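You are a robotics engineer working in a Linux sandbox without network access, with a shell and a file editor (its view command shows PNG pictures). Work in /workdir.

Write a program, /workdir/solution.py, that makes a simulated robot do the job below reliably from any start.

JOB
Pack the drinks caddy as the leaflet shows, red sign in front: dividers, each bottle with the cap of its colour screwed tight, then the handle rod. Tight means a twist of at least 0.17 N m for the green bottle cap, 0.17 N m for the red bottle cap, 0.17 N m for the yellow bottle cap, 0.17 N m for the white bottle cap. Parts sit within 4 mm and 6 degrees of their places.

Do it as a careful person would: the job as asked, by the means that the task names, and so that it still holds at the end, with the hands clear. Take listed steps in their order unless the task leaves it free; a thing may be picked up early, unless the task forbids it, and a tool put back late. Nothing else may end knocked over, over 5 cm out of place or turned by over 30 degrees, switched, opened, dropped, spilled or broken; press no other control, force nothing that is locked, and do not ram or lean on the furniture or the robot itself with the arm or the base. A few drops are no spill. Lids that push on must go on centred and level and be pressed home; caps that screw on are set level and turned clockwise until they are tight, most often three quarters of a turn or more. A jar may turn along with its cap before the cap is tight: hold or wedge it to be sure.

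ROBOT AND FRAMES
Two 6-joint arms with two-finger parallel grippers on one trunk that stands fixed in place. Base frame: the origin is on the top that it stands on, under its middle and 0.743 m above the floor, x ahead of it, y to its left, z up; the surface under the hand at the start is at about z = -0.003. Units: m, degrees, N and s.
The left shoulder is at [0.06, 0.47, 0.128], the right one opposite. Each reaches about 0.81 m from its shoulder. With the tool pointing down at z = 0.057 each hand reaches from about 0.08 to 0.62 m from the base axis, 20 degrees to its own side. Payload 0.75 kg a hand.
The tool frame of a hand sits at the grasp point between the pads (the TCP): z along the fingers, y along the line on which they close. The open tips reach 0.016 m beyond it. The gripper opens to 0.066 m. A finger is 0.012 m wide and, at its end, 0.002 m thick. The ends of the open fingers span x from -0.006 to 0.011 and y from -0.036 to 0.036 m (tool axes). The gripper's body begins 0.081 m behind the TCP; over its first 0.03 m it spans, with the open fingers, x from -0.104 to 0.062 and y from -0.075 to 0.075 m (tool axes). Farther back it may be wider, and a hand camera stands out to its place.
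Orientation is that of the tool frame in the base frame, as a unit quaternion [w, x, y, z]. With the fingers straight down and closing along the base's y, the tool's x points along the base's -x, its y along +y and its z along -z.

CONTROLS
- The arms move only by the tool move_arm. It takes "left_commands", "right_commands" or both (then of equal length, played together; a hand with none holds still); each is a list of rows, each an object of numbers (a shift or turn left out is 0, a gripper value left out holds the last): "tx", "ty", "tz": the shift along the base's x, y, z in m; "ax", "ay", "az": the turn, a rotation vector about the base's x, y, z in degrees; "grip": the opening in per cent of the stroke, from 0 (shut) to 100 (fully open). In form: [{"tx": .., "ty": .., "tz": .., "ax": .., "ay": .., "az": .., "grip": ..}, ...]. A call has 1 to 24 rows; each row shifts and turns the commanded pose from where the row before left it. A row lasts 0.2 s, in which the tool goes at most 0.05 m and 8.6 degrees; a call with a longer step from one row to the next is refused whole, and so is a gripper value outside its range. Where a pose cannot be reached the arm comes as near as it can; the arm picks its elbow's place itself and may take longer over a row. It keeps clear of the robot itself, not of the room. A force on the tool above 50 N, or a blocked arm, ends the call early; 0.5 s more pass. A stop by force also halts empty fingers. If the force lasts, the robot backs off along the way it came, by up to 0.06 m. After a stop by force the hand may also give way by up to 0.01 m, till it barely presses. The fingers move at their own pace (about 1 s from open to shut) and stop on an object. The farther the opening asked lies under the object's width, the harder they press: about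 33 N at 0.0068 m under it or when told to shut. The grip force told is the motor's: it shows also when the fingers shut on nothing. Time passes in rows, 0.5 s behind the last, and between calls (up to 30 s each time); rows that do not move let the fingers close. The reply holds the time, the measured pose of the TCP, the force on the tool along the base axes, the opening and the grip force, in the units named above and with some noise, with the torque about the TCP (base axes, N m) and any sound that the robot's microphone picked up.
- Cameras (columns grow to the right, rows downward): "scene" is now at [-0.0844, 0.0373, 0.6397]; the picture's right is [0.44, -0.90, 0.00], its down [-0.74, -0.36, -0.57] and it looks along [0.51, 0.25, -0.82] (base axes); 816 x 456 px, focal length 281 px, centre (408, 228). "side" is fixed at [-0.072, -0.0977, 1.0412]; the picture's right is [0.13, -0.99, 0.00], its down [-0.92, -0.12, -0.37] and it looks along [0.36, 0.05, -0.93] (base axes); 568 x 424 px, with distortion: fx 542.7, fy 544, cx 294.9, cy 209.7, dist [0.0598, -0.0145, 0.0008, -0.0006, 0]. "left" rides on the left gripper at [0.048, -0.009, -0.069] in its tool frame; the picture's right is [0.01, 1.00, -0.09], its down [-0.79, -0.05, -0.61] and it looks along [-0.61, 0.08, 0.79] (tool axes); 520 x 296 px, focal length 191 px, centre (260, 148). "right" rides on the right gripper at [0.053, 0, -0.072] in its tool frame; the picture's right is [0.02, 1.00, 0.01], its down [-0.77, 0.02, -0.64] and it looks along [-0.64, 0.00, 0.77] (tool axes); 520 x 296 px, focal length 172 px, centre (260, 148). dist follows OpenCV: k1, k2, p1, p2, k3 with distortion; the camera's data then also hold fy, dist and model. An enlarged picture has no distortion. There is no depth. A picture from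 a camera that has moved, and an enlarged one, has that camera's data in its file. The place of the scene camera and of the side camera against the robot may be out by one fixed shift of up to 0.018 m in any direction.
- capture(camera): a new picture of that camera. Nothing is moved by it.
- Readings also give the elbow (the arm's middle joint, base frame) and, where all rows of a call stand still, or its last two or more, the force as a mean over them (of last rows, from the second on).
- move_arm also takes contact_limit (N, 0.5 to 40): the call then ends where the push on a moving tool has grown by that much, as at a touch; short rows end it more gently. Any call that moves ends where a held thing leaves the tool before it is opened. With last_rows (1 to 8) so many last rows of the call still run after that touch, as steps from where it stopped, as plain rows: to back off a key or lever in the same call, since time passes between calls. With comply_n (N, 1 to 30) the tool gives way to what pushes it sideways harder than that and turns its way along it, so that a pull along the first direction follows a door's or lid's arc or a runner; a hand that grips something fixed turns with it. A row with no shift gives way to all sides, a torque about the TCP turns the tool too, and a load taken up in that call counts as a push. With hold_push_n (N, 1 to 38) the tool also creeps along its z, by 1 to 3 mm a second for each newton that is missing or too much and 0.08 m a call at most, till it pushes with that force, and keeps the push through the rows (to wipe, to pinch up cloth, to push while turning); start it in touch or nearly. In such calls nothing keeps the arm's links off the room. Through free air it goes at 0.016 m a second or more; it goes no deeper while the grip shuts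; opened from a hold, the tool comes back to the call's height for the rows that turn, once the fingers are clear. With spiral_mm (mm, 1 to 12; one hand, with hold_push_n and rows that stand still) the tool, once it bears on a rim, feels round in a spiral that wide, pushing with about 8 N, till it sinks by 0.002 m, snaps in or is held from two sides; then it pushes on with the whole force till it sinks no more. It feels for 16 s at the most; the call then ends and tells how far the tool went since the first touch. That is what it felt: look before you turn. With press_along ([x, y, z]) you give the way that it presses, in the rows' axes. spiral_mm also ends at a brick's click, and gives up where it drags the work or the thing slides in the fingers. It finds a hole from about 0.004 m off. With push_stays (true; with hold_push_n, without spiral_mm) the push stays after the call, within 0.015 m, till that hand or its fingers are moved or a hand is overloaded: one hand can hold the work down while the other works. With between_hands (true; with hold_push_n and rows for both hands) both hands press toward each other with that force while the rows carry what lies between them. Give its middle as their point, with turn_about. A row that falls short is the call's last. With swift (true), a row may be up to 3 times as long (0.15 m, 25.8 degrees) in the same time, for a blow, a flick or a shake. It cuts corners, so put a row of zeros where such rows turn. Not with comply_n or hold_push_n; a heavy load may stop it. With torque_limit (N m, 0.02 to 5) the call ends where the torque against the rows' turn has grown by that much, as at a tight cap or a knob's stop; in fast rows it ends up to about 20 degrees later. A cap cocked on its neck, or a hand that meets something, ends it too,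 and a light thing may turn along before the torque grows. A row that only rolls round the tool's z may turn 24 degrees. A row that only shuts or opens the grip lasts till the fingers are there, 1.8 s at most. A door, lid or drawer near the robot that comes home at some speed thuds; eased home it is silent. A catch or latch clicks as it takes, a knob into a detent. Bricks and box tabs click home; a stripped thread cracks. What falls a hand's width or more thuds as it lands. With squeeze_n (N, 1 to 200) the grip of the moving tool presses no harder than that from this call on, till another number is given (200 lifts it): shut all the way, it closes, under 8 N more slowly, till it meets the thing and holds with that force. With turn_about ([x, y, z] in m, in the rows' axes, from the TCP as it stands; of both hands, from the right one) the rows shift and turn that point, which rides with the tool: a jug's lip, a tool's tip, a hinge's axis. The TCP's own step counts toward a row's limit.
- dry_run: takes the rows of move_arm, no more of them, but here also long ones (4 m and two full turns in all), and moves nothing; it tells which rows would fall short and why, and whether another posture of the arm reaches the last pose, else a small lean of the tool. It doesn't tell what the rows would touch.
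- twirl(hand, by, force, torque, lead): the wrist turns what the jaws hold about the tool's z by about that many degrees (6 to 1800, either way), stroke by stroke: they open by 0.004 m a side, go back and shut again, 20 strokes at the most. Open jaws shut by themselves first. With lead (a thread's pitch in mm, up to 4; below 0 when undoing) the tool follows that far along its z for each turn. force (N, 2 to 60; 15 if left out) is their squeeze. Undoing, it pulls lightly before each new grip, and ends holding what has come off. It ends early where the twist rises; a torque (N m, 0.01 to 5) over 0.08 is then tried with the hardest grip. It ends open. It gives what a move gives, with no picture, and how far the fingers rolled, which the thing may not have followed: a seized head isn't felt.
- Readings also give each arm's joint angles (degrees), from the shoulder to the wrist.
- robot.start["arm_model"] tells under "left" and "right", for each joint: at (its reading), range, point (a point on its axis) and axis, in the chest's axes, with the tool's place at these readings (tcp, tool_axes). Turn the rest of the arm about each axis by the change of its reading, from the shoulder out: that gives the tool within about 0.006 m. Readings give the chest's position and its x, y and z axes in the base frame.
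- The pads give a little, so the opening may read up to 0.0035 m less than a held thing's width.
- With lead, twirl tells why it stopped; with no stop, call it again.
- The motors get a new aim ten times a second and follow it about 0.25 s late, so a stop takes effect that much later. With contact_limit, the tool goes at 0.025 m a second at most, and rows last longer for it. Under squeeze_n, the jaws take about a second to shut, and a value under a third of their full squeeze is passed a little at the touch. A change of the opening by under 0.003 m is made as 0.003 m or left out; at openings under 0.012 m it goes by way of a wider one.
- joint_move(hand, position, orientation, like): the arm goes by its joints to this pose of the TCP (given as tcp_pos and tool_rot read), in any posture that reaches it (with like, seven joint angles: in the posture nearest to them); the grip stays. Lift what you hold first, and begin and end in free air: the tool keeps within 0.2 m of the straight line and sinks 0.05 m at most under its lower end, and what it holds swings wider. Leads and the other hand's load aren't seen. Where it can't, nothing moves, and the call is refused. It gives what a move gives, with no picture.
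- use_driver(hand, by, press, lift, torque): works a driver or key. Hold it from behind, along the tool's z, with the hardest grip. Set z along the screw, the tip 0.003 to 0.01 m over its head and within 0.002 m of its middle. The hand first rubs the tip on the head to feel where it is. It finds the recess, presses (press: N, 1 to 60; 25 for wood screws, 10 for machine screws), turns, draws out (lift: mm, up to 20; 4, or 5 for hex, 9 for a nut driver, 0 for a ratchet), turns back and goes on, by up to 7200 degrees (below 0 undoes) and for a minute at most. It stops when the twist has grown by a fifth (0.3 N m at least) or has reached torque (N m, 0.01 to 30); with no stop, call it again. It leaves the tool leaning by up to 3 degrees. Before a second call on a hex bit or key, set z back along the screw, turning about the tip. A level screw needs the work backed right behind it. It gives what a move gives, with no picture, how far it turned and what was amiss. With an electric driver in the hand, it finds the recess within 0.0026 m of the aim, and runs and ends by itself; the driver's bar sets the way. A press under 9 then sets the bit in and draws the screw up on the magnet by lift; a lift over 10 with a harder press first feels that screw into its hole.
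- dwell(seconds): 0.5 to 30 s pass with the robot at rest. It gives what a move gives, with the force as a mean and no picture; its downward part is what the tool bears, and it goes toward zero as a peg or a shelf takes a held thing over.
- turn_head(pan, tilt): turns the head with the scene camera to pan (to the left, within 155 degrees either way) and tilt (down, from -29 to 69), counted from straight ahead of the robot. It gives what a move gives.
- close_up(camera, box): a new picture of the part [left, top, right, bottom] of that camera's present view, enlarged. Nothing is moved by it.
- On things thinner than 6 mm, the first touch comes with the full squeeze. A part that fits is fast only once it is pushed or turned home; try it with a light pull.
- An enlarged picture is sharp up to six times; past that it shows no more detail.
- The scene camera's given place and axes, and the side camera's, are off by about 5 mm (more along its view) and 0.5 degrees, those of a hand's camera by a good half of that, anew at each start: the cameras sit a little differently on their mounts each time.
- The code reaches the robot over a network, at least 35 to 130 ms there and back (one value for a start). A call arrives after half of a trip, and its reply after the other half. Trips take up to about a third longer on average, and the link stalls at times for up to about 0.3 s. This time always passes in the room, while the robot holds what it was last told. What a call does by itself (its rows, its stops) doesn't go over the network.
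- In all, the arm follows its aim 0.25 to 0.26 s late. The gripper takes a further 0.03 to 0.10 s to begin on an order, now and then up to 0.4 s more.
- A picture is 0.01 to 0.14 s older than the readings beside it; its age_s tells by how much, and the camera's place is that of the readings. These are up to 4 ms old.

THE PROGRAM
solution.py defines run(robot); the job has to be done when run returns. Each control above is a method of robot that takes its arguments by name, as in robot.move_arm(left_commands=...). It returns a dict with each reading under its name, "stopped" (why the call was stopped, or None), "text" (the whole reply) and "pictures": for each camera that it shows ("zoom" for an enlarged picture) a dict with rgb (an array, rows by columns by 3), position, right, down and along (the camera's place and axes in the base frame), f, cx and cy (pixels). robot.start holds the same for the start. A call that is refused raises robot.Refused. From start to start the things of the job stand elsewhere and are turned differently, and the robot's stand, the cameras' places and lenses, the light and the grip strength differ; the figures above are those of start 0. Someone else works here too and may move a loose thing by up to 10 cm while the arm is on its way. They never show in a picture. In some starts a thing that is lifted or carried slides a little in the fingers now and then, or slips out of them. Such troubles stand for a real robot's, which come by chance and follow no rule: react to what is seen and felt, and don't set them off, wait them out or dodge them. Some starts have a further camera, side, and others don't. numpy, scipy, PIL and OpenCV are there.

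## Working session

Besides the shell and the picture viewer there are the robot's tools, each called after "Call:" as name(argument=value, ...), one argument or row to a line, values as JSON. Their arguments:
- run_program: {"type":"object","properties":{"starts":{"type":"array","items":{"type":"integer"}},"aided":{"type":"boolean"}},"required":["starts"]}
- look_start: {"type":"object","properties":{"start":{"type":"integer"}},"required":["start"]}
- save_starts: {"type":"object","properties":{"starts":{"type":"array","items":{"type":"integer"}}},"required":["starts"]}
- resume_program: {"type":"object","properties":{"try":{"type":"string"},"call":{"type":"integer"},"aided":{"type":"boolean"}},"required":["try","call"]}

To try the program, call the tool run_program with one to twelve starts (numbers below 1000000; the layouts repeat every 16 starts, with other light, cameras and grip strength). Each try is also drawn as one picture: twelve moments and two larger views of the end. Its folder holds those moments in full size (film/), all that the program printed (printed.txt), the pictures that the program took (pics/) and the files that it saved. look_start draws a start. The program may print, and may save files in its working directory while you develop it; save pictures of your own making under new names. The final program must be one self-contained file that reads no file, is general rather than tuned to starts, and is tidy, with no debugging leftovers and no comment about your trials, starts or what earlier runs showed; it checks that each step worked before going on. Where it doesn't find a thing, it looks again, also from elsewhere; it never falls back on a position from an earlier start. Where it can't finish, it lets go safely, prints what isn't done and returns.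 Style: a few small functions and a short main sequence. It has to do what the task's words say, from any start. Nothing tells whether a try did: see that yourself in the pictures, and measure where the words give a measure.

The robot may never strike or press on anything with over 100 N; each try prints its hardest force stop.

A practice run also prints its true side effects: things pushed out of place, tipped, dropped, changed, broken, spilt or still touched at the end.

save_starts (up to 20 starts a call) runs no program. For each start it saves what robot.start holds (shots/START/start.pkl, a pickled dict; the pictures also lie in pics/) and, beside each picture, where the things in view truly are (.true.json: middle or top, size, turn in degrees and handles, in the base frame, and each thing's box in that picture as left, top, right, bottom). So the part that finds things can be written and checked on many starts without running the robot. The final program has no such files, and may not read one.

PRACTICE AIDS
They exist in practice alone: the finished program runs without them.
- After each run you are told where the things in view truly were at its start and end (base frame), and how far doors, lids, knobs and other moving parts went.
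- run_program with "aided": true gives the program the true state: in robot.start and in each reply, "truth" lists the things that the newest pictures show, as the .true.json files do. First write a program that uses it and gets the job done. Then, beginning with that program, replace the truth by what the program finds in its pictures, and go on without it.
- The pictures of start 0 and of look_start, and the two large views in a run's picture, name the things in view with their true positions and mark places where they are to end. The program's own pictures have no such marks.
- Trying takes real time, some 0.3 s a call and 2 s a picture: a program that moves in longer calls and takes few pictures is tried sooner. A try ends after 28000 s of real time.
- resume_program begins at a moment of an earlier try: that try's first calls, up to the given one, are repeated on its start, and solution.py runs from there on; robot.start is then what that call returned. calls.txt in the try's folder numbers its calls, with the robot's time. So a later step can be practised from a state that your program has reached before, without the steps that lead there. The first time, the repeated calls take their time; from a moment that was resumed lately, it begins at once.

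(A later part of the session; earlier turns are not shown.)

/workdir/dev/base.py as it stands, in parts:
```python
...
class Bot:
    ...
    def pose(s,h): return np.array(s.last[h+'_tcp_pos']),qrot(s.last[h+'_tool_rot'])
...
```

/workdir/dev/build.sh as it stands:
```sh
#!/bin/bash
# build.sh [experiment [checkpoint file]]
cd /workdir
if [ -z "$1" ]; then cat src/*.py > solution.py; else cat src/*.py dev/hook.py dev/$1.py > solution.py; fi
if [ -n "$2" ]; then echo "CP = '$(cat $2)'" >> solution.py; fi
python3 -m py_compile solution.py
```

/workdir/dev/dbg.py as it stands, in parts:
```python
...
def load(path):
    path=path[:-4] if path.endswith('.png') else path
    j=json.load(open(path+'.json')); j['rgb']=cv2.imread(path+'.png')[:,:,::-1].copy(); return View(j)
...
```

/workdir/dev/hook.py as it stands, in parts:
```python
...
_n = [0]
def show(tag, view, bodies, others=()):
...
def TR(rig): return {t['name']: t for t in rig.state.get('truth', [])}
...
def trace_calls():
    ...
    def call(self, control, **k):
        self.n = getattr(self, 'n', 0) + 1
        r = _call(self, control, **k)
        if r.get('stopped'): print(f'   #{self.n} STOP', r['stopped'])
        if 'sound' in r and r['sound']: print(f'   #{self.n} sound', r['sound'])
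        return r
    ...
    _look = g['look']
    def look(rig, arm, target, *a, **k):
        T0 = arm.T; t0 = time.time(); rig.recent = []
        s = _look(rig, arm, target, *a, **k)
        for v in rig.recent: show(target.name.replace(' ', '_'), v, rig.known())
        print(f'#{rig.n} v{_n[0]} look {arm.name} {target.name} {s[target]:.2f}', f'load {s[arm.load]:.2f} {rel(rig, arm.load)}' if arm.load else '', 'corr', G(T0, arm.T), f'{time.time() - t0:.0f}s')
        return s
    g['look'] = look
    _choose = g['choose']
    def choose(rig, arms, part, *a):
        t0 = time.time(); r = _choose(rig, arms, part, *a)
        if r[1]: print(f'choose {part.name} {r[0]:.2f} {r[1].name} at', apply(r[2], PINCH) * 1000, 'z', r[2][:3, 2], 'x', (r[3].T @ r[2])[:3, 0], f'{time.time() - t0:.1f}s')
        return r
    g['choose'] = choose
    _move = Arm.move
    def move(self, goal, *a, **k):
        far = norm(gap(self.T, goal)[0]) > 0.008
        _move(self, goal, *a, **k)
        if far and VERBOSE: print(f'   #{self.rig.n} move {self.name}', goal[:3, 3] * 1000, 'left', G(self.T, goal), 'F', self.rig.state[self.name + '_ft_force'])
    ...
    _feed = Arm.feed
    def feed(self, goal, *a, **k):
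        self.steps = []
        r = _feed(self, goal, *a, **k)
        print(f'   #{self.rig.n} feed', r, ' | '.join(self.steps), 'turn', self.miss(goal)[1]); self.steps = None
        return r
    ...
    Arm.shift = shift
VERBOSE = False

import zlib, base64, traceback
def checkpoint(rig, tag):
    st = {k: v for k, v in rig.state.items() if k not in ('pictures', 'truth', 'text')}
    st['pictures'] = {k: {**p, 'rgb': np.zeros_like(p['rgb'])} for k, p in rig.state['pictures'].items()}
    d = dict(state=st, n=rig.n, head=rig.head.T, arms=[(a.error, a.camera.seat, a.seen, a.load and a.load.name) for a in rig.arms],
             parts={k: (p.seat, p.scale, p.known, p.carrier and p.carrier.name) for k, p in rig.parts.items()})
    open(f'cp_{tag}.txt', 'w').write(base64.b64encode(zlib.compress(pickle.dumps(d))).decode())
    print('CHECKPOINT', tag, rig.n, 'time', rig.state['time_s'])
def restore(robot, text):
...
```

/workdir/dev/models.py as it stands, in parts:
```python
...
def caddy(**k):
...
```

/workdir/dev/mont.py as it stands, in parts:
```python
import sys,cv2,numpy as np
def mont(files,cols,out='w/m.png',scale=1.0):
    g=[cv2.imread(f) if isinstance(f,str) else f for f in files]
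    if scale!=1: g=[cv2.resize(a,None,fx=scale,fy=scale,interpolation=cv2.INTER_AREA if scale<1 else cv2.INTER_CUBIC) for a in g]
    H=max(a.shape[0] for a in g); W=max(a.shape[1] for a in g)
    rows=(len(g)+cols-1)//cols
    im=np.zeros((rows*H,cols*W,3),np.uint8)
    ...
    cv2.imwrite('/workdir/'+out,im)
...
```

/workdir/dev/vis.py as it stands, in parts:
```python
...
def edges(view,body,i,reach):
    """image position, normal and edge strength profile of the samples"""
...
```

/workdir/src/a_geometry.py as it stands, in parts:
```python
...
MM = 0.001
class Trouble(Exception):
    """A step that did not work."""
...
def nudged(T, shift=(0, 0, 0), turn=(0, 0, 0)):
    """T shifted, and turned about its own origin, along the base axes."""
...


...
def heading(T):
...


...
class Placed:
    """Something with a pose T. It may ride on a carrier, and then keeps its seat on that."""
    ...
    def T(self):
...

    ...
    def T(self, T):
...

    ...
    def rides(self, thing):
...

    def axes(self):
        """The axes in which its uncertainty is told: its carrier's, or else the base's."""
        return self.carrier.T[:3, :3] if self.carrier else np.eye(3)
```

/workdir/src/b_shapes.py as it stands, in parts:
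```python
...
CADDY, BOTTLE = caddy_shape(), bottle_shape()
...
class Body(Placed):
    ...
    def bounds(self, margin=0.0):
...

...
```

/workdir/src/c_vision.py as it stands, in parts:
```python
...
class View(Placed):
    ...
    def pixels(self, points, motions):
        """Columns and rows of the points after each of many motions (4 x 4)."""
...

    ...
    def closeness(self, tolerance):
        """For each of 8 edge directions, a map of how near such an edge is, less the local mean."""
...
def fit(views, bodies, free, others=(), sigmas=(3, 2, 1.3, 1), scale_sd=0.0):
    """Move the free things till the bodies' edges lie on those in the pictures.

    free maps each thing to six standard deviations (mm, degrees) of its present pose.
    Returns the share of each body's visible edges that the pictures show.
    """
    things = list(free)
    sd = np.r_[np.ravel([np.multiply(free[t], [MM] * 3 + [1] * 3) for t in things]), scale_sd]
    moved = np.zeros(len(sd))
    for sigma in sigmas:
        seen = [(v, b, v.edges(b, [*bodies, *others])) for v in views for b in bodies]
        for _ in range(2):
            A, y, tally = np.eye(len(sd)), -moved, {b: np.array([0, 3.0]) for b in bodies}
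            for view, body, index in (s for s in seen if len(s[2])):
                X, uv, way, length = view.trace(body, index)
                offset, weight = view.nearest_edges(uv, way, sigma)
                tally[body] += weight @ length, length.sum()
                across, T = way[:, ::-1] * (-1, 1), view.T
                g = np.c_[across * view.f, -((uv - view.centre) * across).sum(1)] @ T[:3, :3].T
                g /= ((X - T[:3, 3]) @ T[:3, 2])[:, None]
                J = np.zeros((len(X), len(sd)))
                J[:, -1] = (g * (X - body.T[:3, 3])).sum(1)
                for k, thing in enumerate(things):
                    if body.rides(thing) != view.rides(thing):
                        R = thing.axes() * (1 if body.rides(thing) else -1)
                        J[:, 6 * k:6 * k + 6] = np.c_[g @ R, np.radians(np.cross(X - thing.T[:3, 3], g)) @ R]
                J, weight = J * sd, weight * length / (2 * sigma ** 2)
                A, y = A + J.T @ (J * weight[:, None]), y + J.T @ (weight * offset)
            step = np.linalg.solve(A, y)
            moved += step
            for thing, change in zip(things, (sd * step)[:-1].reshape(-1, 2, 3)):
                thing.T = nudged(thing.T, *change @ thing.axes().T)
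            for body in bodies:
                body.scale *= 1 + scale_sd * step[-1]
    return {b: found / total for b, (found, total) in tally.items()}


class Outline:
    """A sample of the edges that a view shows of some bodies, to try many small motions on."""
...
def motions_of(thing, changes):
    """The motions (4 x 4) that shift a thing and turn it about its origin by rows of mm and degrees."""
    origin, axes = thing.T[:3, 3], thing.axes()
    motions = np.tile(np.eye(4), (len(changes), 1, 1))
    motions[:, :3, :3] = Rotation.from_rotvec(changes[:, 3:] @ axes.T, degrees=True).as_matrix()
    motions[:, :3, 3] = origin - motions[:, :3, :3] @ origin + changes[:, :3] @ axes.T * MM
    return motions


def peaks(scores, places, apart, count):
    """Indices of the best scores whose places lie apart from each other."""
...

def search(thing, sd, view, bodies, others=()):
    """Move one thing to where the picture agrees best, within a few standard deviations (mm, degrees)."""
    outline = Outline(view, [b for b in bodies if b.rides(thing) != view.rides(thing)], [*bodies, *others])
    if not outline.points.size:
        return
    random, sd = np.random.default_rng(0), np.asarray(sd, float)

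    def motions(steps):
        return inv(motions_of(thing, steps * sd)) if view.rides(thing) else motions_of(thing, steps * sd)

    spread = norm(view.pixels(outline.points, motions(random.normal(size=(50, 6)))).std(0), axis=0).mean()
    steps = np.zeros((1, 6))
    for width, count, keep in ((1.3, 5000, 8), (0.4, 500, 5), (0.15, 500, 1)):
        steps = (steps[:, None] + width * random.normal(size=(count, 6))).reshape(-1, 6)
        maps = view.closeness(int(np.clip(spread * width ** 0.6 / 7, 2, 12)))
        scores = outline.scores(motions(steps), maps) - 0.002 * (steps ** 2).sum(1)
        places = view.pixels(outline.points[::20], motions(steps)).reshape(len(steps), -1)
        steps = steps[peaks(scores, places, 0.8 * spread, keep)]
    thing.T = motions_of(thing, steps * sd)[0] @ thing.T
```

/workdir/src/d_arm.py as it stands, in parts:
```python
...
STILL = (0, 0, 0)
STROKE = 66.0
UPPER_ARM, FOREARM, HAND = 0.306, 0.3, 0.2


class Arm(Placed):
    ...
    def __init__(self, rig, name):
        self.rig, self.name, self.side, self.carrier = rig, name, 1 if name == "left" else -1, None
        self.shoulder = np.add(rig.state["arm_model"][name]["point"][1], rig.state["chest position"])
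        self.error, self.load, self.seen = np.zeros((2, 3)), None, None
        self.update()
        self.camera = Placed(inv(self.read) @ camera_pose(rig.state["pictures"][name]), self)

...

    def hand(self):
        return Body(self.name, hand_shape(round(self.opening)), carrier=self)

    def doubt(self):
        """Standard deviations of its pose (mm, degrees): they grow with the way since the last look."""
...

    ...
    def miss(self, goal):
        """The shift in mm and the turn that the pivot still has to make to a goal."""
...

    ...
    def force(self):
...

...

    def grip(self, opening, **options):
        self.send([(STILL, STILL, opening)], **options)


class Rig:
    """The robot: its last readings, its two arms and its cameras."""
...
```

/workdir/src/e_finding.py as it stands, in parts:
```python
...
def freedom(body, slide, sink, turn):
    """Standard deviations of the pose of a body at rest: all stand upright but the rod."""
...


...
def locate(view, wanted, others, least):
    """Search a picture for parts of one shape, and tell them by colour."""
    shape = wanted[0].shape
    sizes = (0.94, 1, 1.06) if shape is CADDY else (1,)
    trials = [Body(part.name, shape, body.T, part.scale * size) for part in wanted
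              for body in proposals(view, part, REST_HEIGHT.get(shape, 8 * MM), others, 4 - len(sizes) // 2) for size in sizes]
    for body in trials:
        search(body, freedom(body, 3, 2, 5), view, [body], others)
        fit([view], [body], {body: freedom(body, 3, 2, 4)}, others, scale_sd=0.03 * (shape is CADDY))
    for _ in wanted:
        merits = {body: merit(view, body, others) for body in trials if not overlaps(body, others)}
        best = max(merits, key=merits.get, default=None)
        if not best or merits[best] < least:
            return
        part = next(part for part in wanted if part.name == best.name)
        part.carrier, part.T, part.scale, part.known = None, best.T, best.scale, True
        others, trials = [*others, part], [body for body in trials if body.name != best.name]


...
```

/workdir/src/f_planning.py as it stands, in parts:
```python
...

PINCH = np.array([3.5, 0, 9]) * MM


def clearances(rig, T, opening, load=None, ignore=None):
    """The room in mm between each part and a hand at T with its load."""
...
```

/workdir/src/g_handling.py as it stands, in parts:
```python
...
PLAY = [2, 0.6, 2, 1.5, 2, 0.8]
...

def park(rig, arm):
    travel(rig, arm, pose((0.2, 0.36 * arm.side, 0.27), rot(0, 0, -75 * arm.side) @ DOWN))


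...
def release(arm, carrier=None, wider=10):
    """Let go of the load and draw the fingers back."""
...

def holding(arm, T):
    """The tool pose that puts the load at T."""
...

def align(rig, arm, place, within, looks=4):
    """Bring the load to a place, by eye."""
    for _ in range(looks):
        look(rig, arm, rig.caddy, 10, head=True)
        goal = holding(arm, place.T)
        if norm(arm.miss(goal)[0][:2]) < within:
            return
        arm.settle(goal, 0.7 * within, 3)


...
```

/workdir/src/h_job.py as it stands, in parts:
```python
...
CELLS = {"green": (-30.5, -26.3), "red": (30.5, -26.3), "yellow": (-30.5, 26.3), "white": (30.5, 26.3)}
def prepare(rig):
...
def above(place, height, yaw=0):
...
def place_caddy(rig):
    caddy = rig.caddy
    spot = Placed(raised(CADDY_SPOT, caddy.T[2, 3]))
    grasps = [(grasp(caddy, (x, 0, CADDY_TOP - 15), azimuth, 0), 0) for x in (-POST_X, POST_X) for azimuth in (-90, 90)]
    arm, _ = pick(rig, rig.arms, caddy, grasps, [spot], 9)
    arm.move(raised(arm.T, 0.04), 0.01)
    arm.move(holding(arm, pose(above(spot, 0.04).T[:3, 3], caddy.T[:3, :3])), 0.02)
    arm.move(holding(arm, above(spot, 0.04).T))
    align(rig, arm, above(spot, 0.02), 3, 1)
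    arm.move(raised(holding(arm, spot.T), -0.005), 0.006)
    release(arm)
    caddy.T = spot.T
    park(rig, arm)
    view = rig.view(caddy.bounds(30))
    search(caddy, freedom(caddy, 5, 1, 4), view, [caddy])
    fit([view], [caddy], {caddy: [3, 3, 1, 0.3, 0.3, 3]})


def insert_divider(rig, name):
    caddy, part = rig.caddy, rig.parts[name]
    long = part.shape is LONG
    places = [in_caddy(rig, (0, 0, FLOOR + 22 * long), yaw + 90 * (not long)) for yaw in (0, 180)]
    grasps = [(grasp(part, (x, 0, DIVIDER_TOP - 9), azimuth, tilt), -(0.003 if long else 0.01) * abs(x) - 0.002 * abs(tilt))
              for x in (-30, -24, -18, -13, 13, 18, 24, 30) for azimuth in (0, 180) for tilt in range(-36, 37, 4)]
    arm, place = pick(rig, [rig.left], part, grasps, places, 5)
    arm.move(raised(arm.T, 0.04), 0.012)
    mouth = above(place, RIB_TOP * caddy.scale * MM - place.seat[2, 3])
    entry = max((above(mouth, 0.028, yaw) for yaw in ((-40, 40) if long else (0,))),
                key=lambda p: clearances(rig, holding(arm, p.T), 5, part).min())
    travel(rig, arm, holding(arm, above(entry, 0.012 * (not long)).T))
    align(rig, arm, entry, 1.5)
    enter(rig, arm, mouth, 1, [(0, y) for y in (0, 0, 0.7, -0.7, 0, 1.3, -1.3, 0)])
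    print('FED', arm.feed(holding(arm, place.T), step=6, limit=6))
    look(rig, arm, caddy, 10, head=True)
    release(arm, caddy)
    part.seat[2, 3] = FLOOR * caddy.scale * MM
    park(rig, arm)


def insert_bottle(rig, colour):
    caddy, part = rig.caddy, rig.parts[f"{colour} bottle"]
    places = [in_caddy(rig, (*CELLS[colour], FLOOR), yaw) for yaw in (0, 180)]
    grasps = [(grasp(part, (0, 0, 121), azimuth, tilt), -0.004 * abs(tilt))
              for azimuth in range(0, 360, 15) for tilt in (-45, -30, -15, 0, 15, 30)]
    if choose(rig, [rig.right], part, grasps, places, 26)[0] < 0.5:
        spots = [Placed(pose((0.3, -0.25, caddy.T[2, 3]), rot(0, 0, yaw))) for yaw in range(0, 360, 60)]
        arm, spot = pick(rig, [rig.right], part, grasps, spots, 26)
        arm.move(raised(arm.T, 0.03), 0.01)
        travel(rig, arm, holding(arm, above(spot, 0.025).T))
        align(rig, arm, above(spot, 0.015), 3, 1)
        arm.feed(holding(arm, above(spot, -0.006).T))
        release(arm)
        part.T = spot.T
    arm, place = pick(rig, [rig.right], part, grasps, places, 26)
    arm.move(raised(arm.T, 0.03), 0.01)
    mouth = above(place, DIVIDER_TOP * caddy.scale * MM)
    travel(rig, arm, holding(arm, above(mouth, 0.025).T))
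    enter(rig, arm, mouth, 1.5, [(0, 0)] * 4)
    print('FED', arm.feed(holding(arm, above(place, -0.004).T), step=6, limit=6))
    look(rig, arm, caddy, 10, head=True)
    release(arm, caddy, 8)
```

View /workdir/w/m.png

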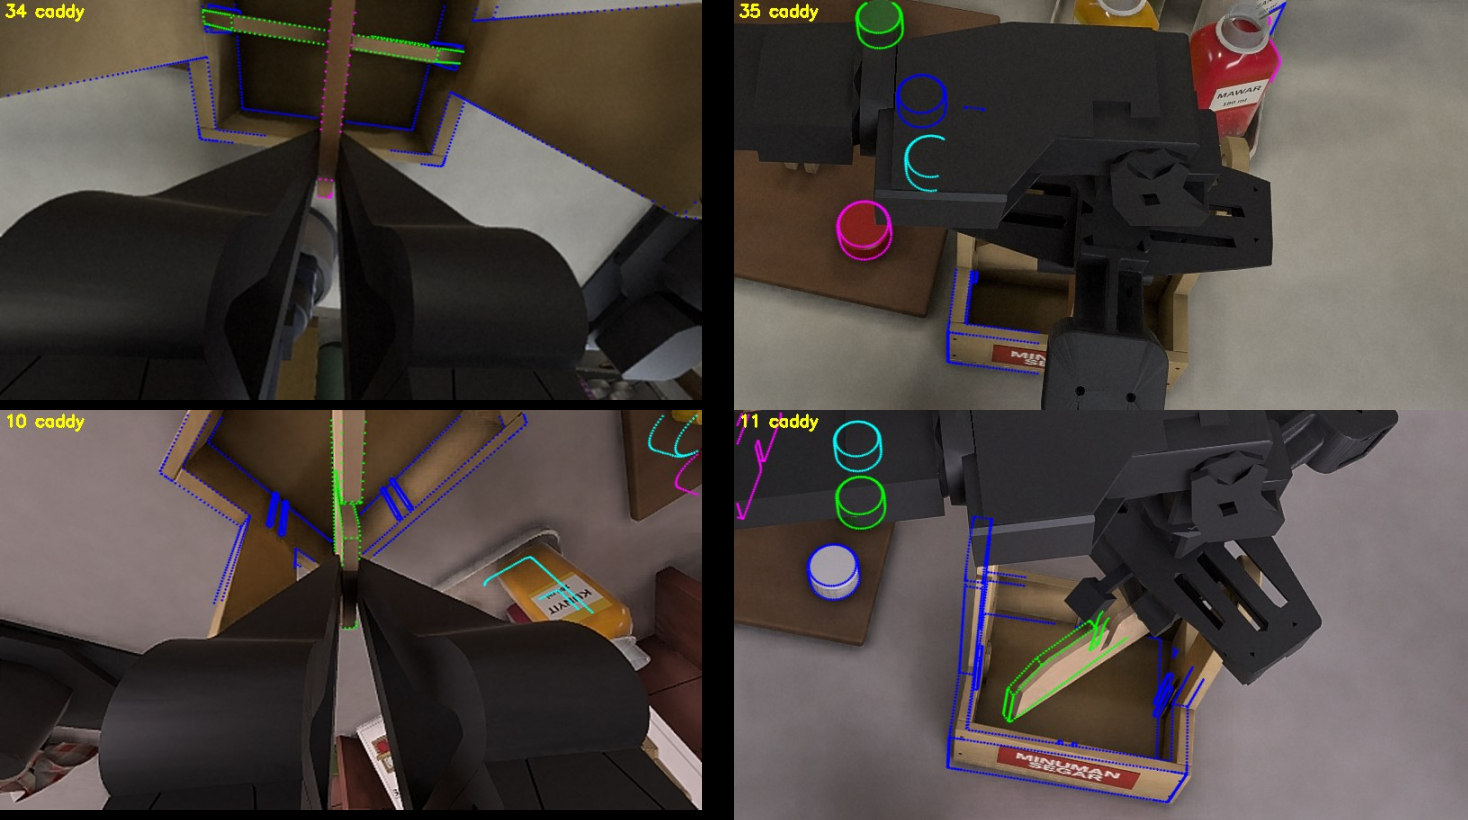

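```bash
cd /workdir && head -16 runs/018_start2/log.txt | cut -c1-200; head -12 runs/018_start0/log.txt | cut -c1-200; python3 dev/mont.py 3 0.7 runs/018_start2/v00[1567]_*.jpg runs/018_start2/v011*  runs/018_start0/v00[17]_*.jpg runs/018_start0/v00[56]_*.jpg
```

```text
locate [('caddy', True)] 21s
locate [('green bottle', True), ('red bottle', True), ('yellow bottle', True), ('white bottle', True)] 22s
locate [('green cap', True), ('red cap', True), ('yellow cap', True), ('white cap', True)] 3s
locate [('long divider', True)] 4s
locate [('short divider', True)] 2s
locate [('rod', True)] 1s
#12 v2 look left caddy 0.52  corr [ 8.28  6.32 18.81] [1.09 0.74 1.45] 19s
#13 v3 look right caddy 0.54  corr [  4.32 -12.42  15.33] [-1.34  0.16 -1.86] 1s
scale 1.0110967906740058 84.69805908203125
choose caddy 1.16 right at [ 65.72   0.   182.71] z [ 0.  0. -1.] x [-1.  0.  0.] 0.1s
#17 v4 look right caddy 0.66  corr [4.07 4.31 0.79] [-0.36  0.06 -0.19] 1s
choose caddy 1.21 right at [ 65.72   0.   182.71] z [ 0.  0. -1.] x [-1.  0.  0.] 0.0s
#20 v5 look right caddy 0.69  corr [ 0.25 -0.94 -0.86] [0.22 0.08 0.24] 1s
#29 v7 look right caddy 0.18 load 0.18 est [ 0.    0.   98.94  0.  ] true [  0.   0. 109.   0.] tilt 9 corr [ 1.28  1.   -3.03] [-0.45 -0.3   0.07] 2s
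caddy [181.59 -37.79   7.91] -89.14650225039486 {'name': 'drinks caddy', 'centre': [0.178, -0.082, 0.089], 'size': [0.14, 0.116, 0.197], 'yaw': -89.0, 'tilt': 0, 'foot_top_z': [-0.01, 0.188]}
CHECKPOINT caddy 36 time 67.0
locate [('caddy', True)] 15s
locate [('green bottle', True), ('red bottle', True), ('yellow bottle', True), ('white bottle', True)] 23s
locate [('green cap', True), ('red cap', True), ('yellow cap', True), ('white cap', True)] 5s
locate [('long divider', True)] 5s
locate [('short divider', True)] 3s
locate [('rod', True)] 3s
#12 v2 look left caddy 0.48  corr [ 4.81 25.35 11.11] [ 2.33 -0.24  0.15] 20s
#13 v3 look right caddy 0.56  corr [-9.82 13.12 14.49] [0.77 2.11 0.12] 1s
scale 1.0121685574036086 89.31080985069275
choose caddy 1.16 right at [ 65.79   0.   182.9 ] z [ 0.  0. -1.] x [1. 0. 0.] 0.0s
#17 v4 look right caddy 0.59  corr [-0.6 -0.3 -4.4] [-1.24 -0.54 -0.67] 1s
choose caddy 1.21 right at [ 65.79   0.   182.9 ] z [ 0.  0. -1.] x [1. 0. 0.] 0.0s
```

View /workdir/w/m.png

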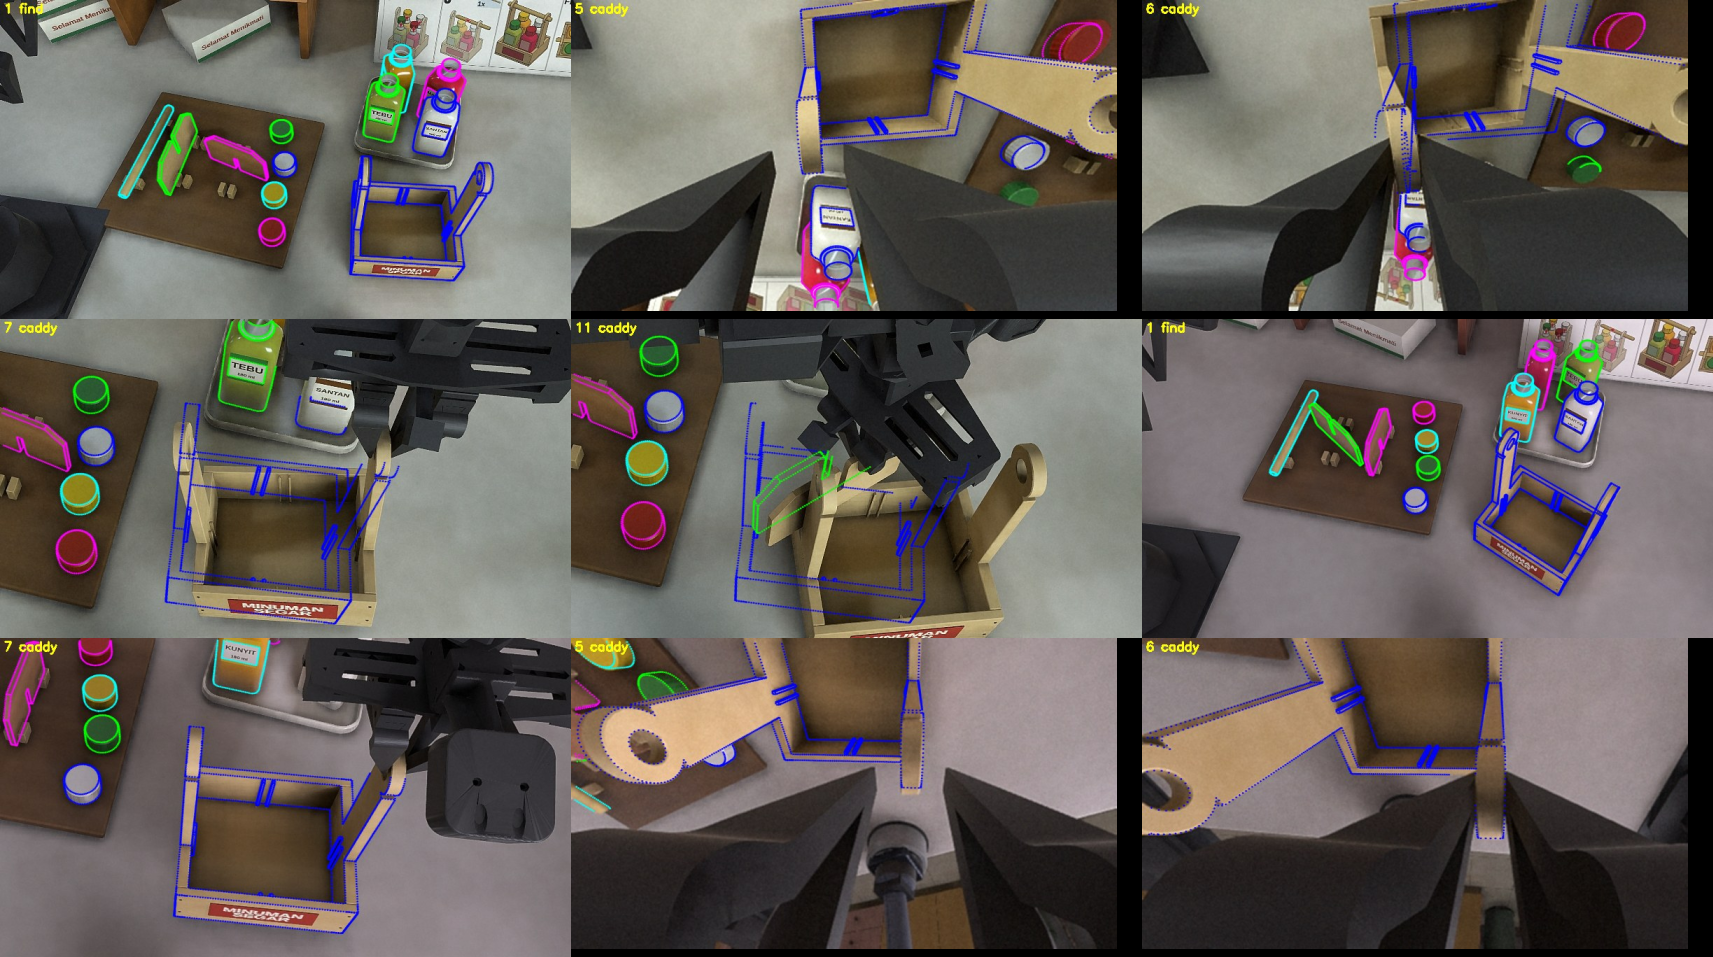

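```bash
cd /workdir && sed -n '/CHECKPOINT long/,$p' runs/018_start1/log.txt | awk '/look/{last=$0; next} /feed/{if(last){print substr(last,1,125); last=""}} {print substr($0,1,230)}' | head -42; sed -n '/CHECKPOINT caddy/,$p' runs/018_start0/log.txt | grep look | sed -n '3,7p' | cut -c1-190
```

```text
CHECKPOINT long 103 time 133.4
choose short divider 0.83 left at [25.47  0.   60.49] z [-0.34  0.   -0.94] x [0.94 0.01 0.35] 1.0s
choose short divider 0.89 left at [25.47  0.   60.49] z [-0.34  0.   -0.94] x [0.94 0.01 0.35] 1.0s
#158 v41 look left caddy 0.70 load 0.78 est [ -0.55  -1.08 104.68 -89.82] true [ -1.   0. 107. -90.] tilt 4 corr [-0.07  0.1 
   #169 feed True 0.4,1.8,-8.0 F2.5 | 0.0,-0.1,-2.3 F2.8 | 0.2,-0.4,2.0 F1.7 turn [-0.19 -0.09  0.2 ]
#171 v43 look left caddy 0.70 load 0.79 est [-0.71  0.45 96.4  89.89] true [ -1.   1.  97. -90.] tilt 4 corr [ 0.01  0.31 -0.
   #176 feed True -0.9,0.1,-11.3 F1.4 | -1.0,1.1,-9.8 F1.8 | -0.4,-1.0,-3.3 F-0.4 | -0.5,-1.4,-1.5 F3.0 | -0.4,-1.1,2.0 F1.0 turn [-0.34 -0.3  -0.03]
   #184 feed True -0.3,2.0,-32.1 F3.0 | -0.4,1.1,-26.7 F2.4 | -0.2,1.0,-21.4 F7.2 | 0.1,1.7,-18.1 F7.8 | 0.8,1.0,-14.9 F7.4 | 1.2,-0.6,-4.8 F2.7 | 1.6,-0.6,-1.8 F5.9 | 2.5,1.3,2.8 F8.1 turn [ 0.21 -0.29  0.17]
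FED True
CHECKPOINT short 191 time 210.6
choose green bottle 1.10 right at [  0.    0.  128.4] z [ 0.25 -0.07 -0.97] x [-0.24 -0.93 -0.26] 0.3s
choose green bottle 1.10 right at [  0.    0.  128.4] z [ 0.25 -0.07 -0.97] x [-0.24 -0.93 -0.26] 0.3s
choose green bottle 1.15 right at [  0.    0.  128.4] z [ 0.25 -0.07 -0.97] x [-0.24 -0.93 -0.26] 0.2s
#216 v51 look right caddy 0.67 load 0.67 est [-32.12 -28.16 157.26   0.1 ] true [-32. -28. 158.   0.] tilt 1 corr [ 0.17 -0.1
   #220 feed True -0.6,-3.8,-8.5 F-1.3 | 0.2,-2.3,-6.1 F0.1 | -0.5,-1.4,-5.1 F0.4 | -0.0,1.5,-0.6 F0.8 turn [ 0.01 -0.05  0.21]
#222 v53 look right caddy 0.68 load 0.70 est [-30.99 -27.96 149.77   0.44] true [-31. -28. 150.   0.] tilt 1 corr [-0.13 -0.2
   #228 feed True 0.1,0.1,-12.4 F-1.6 | -0.3,-0.2,-11.4 F-1.3 | -0.5,-0.8,-11.3 F1.4 | -1.2,-0.4,-7.1 F0.3 | -0.5,0.6,-3.0 F1.3 | -1.0,1.1,1.3 F1.3 turn [ 0.38  0.16 -0.  ]
   #239 feed False 1.4,-0.7,-57.8 F0.8 | 1.3,-0.5,-51.6 F1.0 | 1.4,0.2,-45.6 F0.3 | 1.4,-0.3,-40.3 F-0.1 | -2.4,0.5,-33.2 F0.6 | -1.9,0.7,-28.0 F1.0 | -0.1,0.2,-23.1 F1.4 | -0.1,0.6,-16.4 F0.9 | 0.2,0.2,-10.5 F2.1 | -0.0,-0.2,-4.3
FED False
CHECKPOINT green 243 time 260.4
choose red bottle 0.75 right at [  0.    0.  128.4] z [ 0.13  0.48 -0.87] x [-0.84  0.22 -0.5 ] 0.1s
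choose red bottle 0.68 right at [  0.    0.  128.4] z [ 0.13  0.48 -0.87] x [-0.84  0.22 -0.5 ] 0.1s
choose red bottle 0.91 right at [  0.    0.  128.4] z [ 0.25  0.43 -0.87] x [-0.75  0.43 -0.5 ] 0.1s
#265 v61 look right caddy 0.32 load 0.60 est [ 32.56 -26.16 156.56   0.28] true [ 34.12 -18.53 155.     5.  ] tilt 1 corr [ 0
   #269 feed True -0.0,-0.2,-5.5 F-0.2 | -0.3,0.1,-3.5 F0.1 | -0.3,-0.4,-1.8 F-3.4 | -0.2,0.9,-0.8 F-2.1 turn [-0.23  0.26  0.2 ]
#271 v63 look right caddy 0.38 load 0.60 est [ 33.9  -26.17 150.05   1.11] true [ 34.33 -20.52 149.     4.  ] tilt 2 corr [ 1
   #273 feed False -1.0,2.1,-9.8 F-5.2 | -0.1,1.8,-9.7 F1.9 turn [ 0.16 -0.01 -0.37]
#276 v65 look right caddy 0.39 load 0.59 est [ 32.01 -27.6  161.88   1.24] true [ 32.55 -22.72 160.     4.  ] tilt 1 corr [ 0
   #281 feed True -0.7,-1.0,-12.0 F-1.1 | -0.5,-0.9,-7.8 F0.4 | -0.5,0.4,-5.0 F-0.1 | 1.8,-1.0,-2.2 F-1.0 | 1.6,-0.2,2.1 F1.2 turn [-0.02 -0.11  0.03]
#283 v67 look right caddy 0.41 load 0.57 est [ 32.01 -29.15 147.1    0.38] true [ 31.77 -24.82 145.     2.  ] tilt 2 corr [ 0
   #286 feed True 1.3,-0.1,-7.9 F-0.1 | 1.2,-0.0,-3.5 F0.8 | 0.6,0.2,0.7 F0.7 turn [ 0.2   0.1  -0.29]
   #297 feed False 0.5,0.4,-57.9 F0.9 | -0.1,-0.4,-53.3 F0.2 | -0.3,0.0,-47.3 F0.1 | -0.3,-0.2,-41.5 F0.0 | -1.0,0.1,-35.3 F0.9 | -1.0,0.5,-29.5 F0.4 | -1.1,0.4,-24.4 F0.2 | -0.3,1.7,-16.8 F-1.0 | -0.8,0.1,-11.9 F0.7 | -0.4,-0.4,-
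FED False
CHECKPOINT red 301 time 316.7
choose yellow bottle 1.13 right at [  0.    0.  128.4] z [-0.22 -0.13 -0.97] x [ 0.44 -0.86 -0.27] 0.4s
choose yellow bottle 1.13 right at [  0.    0.  128.4] z [-0.22 -0.13 -0.97] x [ 0.44 -0.86 -0.27] 0.4s
choose yellow bottle 1.15 right at [  0.    0.  128.4] z [-0.22 -0.13 -0.97] x [ 0.44 -0.86 -0.27] 0.4s
#320 v75 look right caddy 0.62 load 0.65 est [-32.5   27.18 158.25  -0.17] true [-32.5   27.27 158.     0.  ] tilt 0 corr [0.
   #325 feed True -1.0,-0.4,-7.6 F1.0 | -0.3,-0.3,-3.8 F-0.1 | -0.3,-0.5,-1.7 F0.2 | -0.7,-0.1,-1.6 F-2.2 | -0.3,0.4,-0.8 F-1.4 turn [-0.16  0.05  0.  ]
#327 v77 look right caddy 0.63 load 0.66 est [-32.15  28.51 150.12  -0.08] true [-32.59  28.27 150.     0.  ] tilt 0 corr [ 0
   #332 feed True -1.0,-0.4,-11.5 F-0.8 | 0.3,-0.2,-10.5 F-0.1 | 0.7,-0.2,-7.5 F-1.4 | 1.5,-0.3,-4.1 F0.1 | 0.8,0.9,0.6 F-0.3 turn [ 0.1  -0.17 -0.15]
   #343 feed False 0.3,-0.0,-58.9 F-0.2 | -0.5,-0.2,-52.0 F-0.7 | -0.3,0.9,-42.9 F-0.4 | -1.2,-0.9,-37.9 F-0.9 | -0.4,-0.1,-32.6 F-4.8 | -0.9,0.3,-28.7 F0.3 | 0.4,1.2,-23.1 F-0.3 | 1.7,-0.3,-17.8 F-1.3 | 1.2,-0.9,-11.5 F-0.6 | 0.2
#58 v11 look left caddy 0.32 load 0.39 est [  4.63  -4.64 101.43  44.48] true [  5.48  -6.63 101.    45.  ] tilt 4 corr [-5.6  -3.53  6.02] [-0.18 -1.32  4.23] 2s
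#65 v13 look left caddy 0.37 load 0.49 est [  0.03   0.35 112.77  39.84] true [  1.07  -0.93 116.    40.  ] tilt 2 corr [-1.62 -2.32  0.09] [ 0.07 -0.62  0.25] 2s
#67 v15 look left caddy 0.44 load 0.53 est [ -0.27   0.15 114.01  39.73] true [  1.07  -0.93 116.    40.  ] tilt 2 corr [ 0.23 -1.89  1.22] [ 0.04 -0.26 -0.37] 2s
#77 v17 look left caddy 0.28 load 0.69 est [  3.32   0.38 105.53  -1.24] true [  0.21  -0.98 106.     9.  ] tilt 2 corr [ 1.18 -4.27 -3.26] [ 0.11  0.43 -1.65] 2s
#82 v19 look left caddy 0.24 load 0.79 est [ -0.56  -0.08 102.5    0.45] true [  0.42  -1.96 102.    10.  ] tilt 2 corr [-0.64  0.86 -0.11] [ 0.31 -0.17 -0.27] 2s
```

```bash
cd /workdir && python3 - <<'EOF'
def sub(f, a, b, n=1):
    s=open(f).read(); assert a in s, (f,a); open(f,'w').write(s.replace(a,b) if n==0 else s.replace(a,b,n))
def cut(f, a, b, new):
    s=open(f).read(); i=s.index(a); j=s.index(b,i) if b else len(s); open(f,'w').write(s[:i]+new+s[j:])
open('dev/ed.py','w').write('''def sub(f, a, b, n=1):
    f='/workdir/'+f; s=open(f).read(); assert a in s, (f,a); open(f,'w').write(s.replace(a,b) if n==0 else s.replace(a,b,n))
def cut(f, a, b, new):
    f='/workdir/'+f; s=open(f).read(); i=s.index(a); j=s.index(b,i) if b else len(s); open(f,'w').write(s[:i]+new+s[j:])
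A,B,C,D,E,F,G,H=['src/'+n+'.py' for n in 'a_geometry b_shapes c_vision d_arm e_finding f_planning g_handling h_job'.split()]
''')
A,B,C,D,E,F,G,H=['src/'+n+'.py' for n in 'a_geometry b_shapes c_vision d_arm e_finding f_planning g_handling h_job'.split()]
cut(A,'    def axes(self):',None,'''    def hinge(self, rider):
        """The frame in which a rider's small shifts and turns are told."""
        return pose(rider.T[:3, 3], self.T[:3, :3])

    def frame(self):
        return self.carrier.hinge(self) if self.carrier else pose(self.T[:3, 3])


''')
sub(C,'''                        R = thing.axes() * (1 if body.rides(thing) else -1)
                        J[:, 6 * k:6 * k + 6] = np.c_[g @ R, np.radians(np.cross(X - thing.T[:3, 3], g)) @ R]''',
'''                        F = thing.frame()
                        R = F[:3, :3] * (1 if body.rides(thing) else -1)
                        J[:, 6 * k:6 * k + 6] = np.c_[g @ R * MM, np.radians(np.cross(X - F[:3, 3], g)) @ R]''')
sub(C,'np.ravel([np.multiply(free[t], [MM] * 3 + [1] * 3) for t in things])','np.ravel([free[t] for t in things])')
sub(C,'''.reshape(-1, 2, 3)):
                thing.T = nudged(thing.T, *change @ thing.axes().T)''','''.reshape(-1, 1, 6)):
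                thing.T = motions_of(thing, change)[0] @ thing.T''')
sub(C,'    origin, axes = thing.T[:3, 3], thing.axes()\n','    origin, axes = thing.frame()[:3, 3], thing.frame()[:3, :3]\n')
cut(C,'def search(',None,'''def search(thing, sd, views, bodies, others=()):
    """Move one thing to where the pictures agree best, within a few standard deviations (mm, degrees)."""
    outlines = [o for view in views for o in [Outline(view, bodies, others)] if o.points.size]
    random, steps = np.random.default_rng(0), np.zeros((1, 6))

    def motions(steps):
        return inv(motions_of(thing, steps * sd)) if views[0].rides(thing) else motions_of(thing, steps * sd)

    spreads = [norm(o.view.pixels(o.points, motions(random.normal(size=(50, 6)))).std(0), axis=0).mean() for o in outlines]
    for width, count, keep in ((1.3, 5000, 8), (0.4, 500, 5), (0.15, 500, 1)) if outlines else ():
        steps = (steps[:, None] + width * random.normal(size=(count, 6))).reshape(-1, 6)
        scores = np.mean([o.scores(motions(steps), o.view.closeness(int(np.clip(spread * width ** 0.6 / 7, 2, 12))))
                          for o, spread in zip(outlines, spreads)], axis=0)
        places = np.hstack([o.view.pixels(o.points[::20], motions(steps)).reshape(len(steps), -1) for o in outlines])
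        steps = steps[peaks(scores - 0.002 * (steps ** 2).sum(1), places, 0.8 * norm(spreads), keep)]
    thing.T = motions_of(thing, steps * sd)[0] @ thing.T


def match(thing, sd, views, bodies, others, widths=(0, 1, 1.7, 3)):
    """Fit one thing, searching ever more widely till the pictures show most of the bodies' edges. Returns that share."""
    start, results = thing.T, []
    for width in widths:
        thing.T = start
        if width:
            search(thing, width * np.array(sd), views, bodies, others)
        share = fit(views, bodies, {thing: max(width, 1) * np.array(sd)}, others)["all"]
        results.append((share - 0.01 * len(results), thing.T))
        if share > 0.6:
            break
    share, thing.T = max(results, key=lambda result: result[0])
    return share


''')
sub(C,"    return {b: found / total for b, (found, total) in tally.items()}",'    return {b: found / total for b, (found, total) in {**tally, "all": sum(tally.values())}.items()}')
sub(C,"Returns the share of each body's visible edges that the pictures show.","Returns the share of the visible edges that the pictures show, of each body and of \"all\".")
sub(E,"search(body, freedom(body, 3, 2, 5), view,","search(body, freedom(body, 3, 2, 5), [view],")
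sub(D,'''    def hand(self):''','''    def hinge(self, rider):
        return self.T @ pose(PINCH)

    def hand(self):''')
sub(D,'STROKE = 66.0\n','STROKE = 66.0\nPINCH = np.array([3.5, 0, 9]) * MM\n')
sub(F,'PINCH = np.array([3.5, 0, 9]) * MM\n\n\n','')
sub(D,"self.error, self.load, self.seen = np.zeros((2, 3)), None, None","self.error, self.load, self.seen, self.drag = np.zeros((2, 3)), None, None, [1.5] * 3")
cut(D,'    def feed(','    def grip(','''    def feed(self, goal, way=(0, 0, -1), step=4.0, limit=4.0):
        """Go to a goal along a way in short steps that mend the sideways error. False if something blocks it."""
        for _ in range(30):
            shift, turn = self.miss(goal)
            ahead = shift @ way
            if ahead < 1:
                return True
            self.shift(0.8 * (shift - ahead * np.array(way)) + min(step, ahead + 1.5) * np.array(way), 0.8 * turn)
            push = -self.force() @ way
            if push > max(np.median(self.drag[-15:]), 1) + limit:
                return False
            if ahead - self.miss(goal)[0] @ way > step / 2:
                self.drag.append(push)
        return False

''')
cut(G,'PLAY =','def park','''PLAY = [1.5, 0.5, 1.5, 1.5, 3, 1]
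IN_SIGHT = np.array([(0.1, -0.2, 0), (0.1, 0.42, 0), (0.56, -0.22, 0.15), (0.52, 0.42, 0.05)])


def look(rig, arm, target, margin=25, witness=False):
    """Correct the poses of an arm, its load and a target by its camera, and by the other arm's as a witness.

    Returns the share of each part's edges that was seen.
    """
    arms = [arm] + [other for other in rig.arms if witness and other is not arm]
    points = np.vstack([body.bounds(margin) for body in (target, arm.load) if body])
    views, known = [rig.view(points, a) for a in arms], rig.known()
    scene = [part for part in known if not part.rides(arm)]
    if target.rides(rig.caddy) and target in scene and margin < 50:
        scene = [part for part in scene if part.rides(rig.caddy)]
    free = {a: a.doubt() for a in arms}
    for a, view in zip(arms, views):
        match(a, free[a], [view], scene, known, (0, 2, 4, 7) if free[a][0] < 2 else (1, 1.5, 2.2))
        a.seen = a.read
    if arm.load:
        free[arm.load] = PLAY
        match(arm.load, PLAY, views, [arm.load], known)
    if target is not rig.caddy and not target.carrier:
        free[target] = freedom(target, 3, 1.5, 20 if target.shape is BOTTLE else 3)
        match(target, free[target], views, [target], known, (1, 2))
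    return fit(views, scene + [arm.load] * bool(arm.load), free, known, (2, 1.3, 1))


''')
cut(G,'def align(',None,'''def descend(rig, arm, place, *heights):
    """Lower the load by eye to each of some heights over a place (mm); a look comes before each."""
    for height in heights:
        if arm.miss(holding(arm, above(place, height * MM).T))[0][2] < -2 or height == heights[-1]:
            if look(rig, arm, rig.caddy, 10, witness=True)[rig.caddy] < 0.35:
                raise Trouble("the caddy is not where it was")
            if not arm.feed(holding(arm, above(place, height * MM).T)):
                return False
    return True


def enter(rig, arm, mouth, asides):
    """Lower the load through a mouth. Where it meets the rim, lift it and try again a little aside (mm)."""
    for aside in asides:
        if descend(rig, arm, Placed(pose(np.r_[aside, 0] * MM), mouth), 15, 5, -9):
            return
        arm.shift((0, 0, 30))
    raise Trouble(f"the {arm.load.name} does not go in")


def find_caddy(rig):
    """Find the caddy and what it holds by the head camera, also if it was moved."""
    contents = [part for part in rig.known() if part.rides(rig.caddy)]
    for margin, widths in ((30, (1, 2)), (130, (4, 8, 10))):
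        view = rig.view(rig.caddy.bounds(margin))
        if match(rig.caddy, freedom(rig.caddy, 5, 0.2, 2.5), [view], contents, rig.known(), widths) > 0.45:
            return
    raise Trouble("the caddy cannot be found")


''')
cut(H,"    align(rig, arm, above(spot, 0.02), 3, 1)","def insert_divider",'''    descend(rig, arm, spot, 15, -6)
    release(arm)
    caddy.T = spot.T
    park(rig, arm)
    find_caddy(rig)


''')
sub(H,'''    align(rig, arm, entry, 1.5)
    enter(rig, arm, mouth, 1, [''','''    if long:
        descend(rig, arm, entry, -4, -10)
        arm.move(holding(arm, above(mouth, 0.022).T))
    enter(rig, arm, mouth, [''')
sub(H,"above(mouth, 0.028, yaw)","above(mouth, 0.034, yaw)")
sub(H,"holding(arm, above(entry, 0.012 * (not long)).T)","holding(arm, above(entry, 0.006).T)")
sub(H,"head=True","witness=True",0)
sub(H,"        align(rig, arm, above(spot, 0.015), 3, 1)\n        arm.feed(holding(arm, above(spot, -0.006).T))","        arm.feed(holding(arm, above(spot, -0.02).T))")
sub(H,"above(mouth, 0.025).T))\n    enter(rig, arm, mouth, 1.5, ","above(mouth, 0.03).T))\n    enter(rig, arm, mouth, ")
# hook: record looks
sub('dev/hook.py',"""        T0 = arm.T; t0 = time.time(); rig.recent = []
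        s = _look(rig, arm, target, *a, **k)
""","""        T0 = arm.T; t0 = time.time(); rig.recent = []; rig.shots = []; before = snapshot(rig)
        s = _look(rig, arm, target, *a, **k)
        if RECORD: pickle.dump(dict(before=before, after=snapshot(rig), shots=rig.shots, args=(arm.name, target.name, a, k), truth=rig.state.get('truth'), share=s['all']), open(f'k{_n[0] + len(rig.recent):03d}.pkl', 'wb'))
""")
sub('dev/hook.py',"        if r.get('stopped'):","        if control == 'close_up': self.shots = getattr(self, 'shots', [])[-3:] + [{**r['pictures']['zoom'], 'rgb': cv2.imencode('.png', np.asarray(r['pictures']['zoom']['rgb'], np.uint8))[1]}]\n        if r.get('stopped'):")
sub('dev/hook.py',"def checkpoint(rig, tag):","def snapshot(rig):")
sub('dev/hook.py',"""    open(f'cp_{tag}.txt', 'w').write(base64.b64encode(zlib.compress(pickle.dumps(d))).decode())
""","""    return base64.b64encode(zlib.compress(pickle.dumps(d))).decode()
def checkpoint(rig, tag):
    open(f'cp_{tag}.txt', 'w').write(snapshot(rig))
""")
sub('dev/hook.py',"VERBOSE = False","VERBOSE = False; RECORD = True")
sub('dev/hook.py',"    _choose = g['choose']","""    _fc = g['find_caddy']
    def find_caddy(rig):
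        T0 = rig.caddy.T
        try: _fc(rig)
        finally:
            show('head', rig.recent[-1], rig.known()); t = TR(rig).get('drinks caddy')
            print(f'#{rig.n} v{_n[0]} caddy', rig.caddy.T[:3, 3] * 1000, f'{heading(rig.caddy.T):.1f}', 'moved', G(T0, rig.caddy.T), t and (t['centre'], t['yaw']))
    g['find_caddy'] = find_caddy
    _choose = g['choose']""")
EOF
cat > dev/e5.py <<'EOF'
trace_calls()
@guarded
def run(robot):
    rig = Rig(robot); t0=time.time()
    prepare(rig); print('scale', rig.caddy.scale, time.time()-t0)
    place_caddy(rig); checkpoint(rig,'caddy')
    insert_divider(rig, 'long divider'); find_caddy(rig); checkpoint(rig,'long')
    insert_divider(rig, 'short divider'); find_caddy(rig); checkpoint(rig,'short')
    for c in CELLS: insert_bottle(rig, c); checkpoint(rig,c)
    park(rig, rig.right); find_caddy(rig); checkpoint(rig,'bottles')
    print(time.time()-t0)
EOF
dev/build.sh e5
```

```text
(no output)
```

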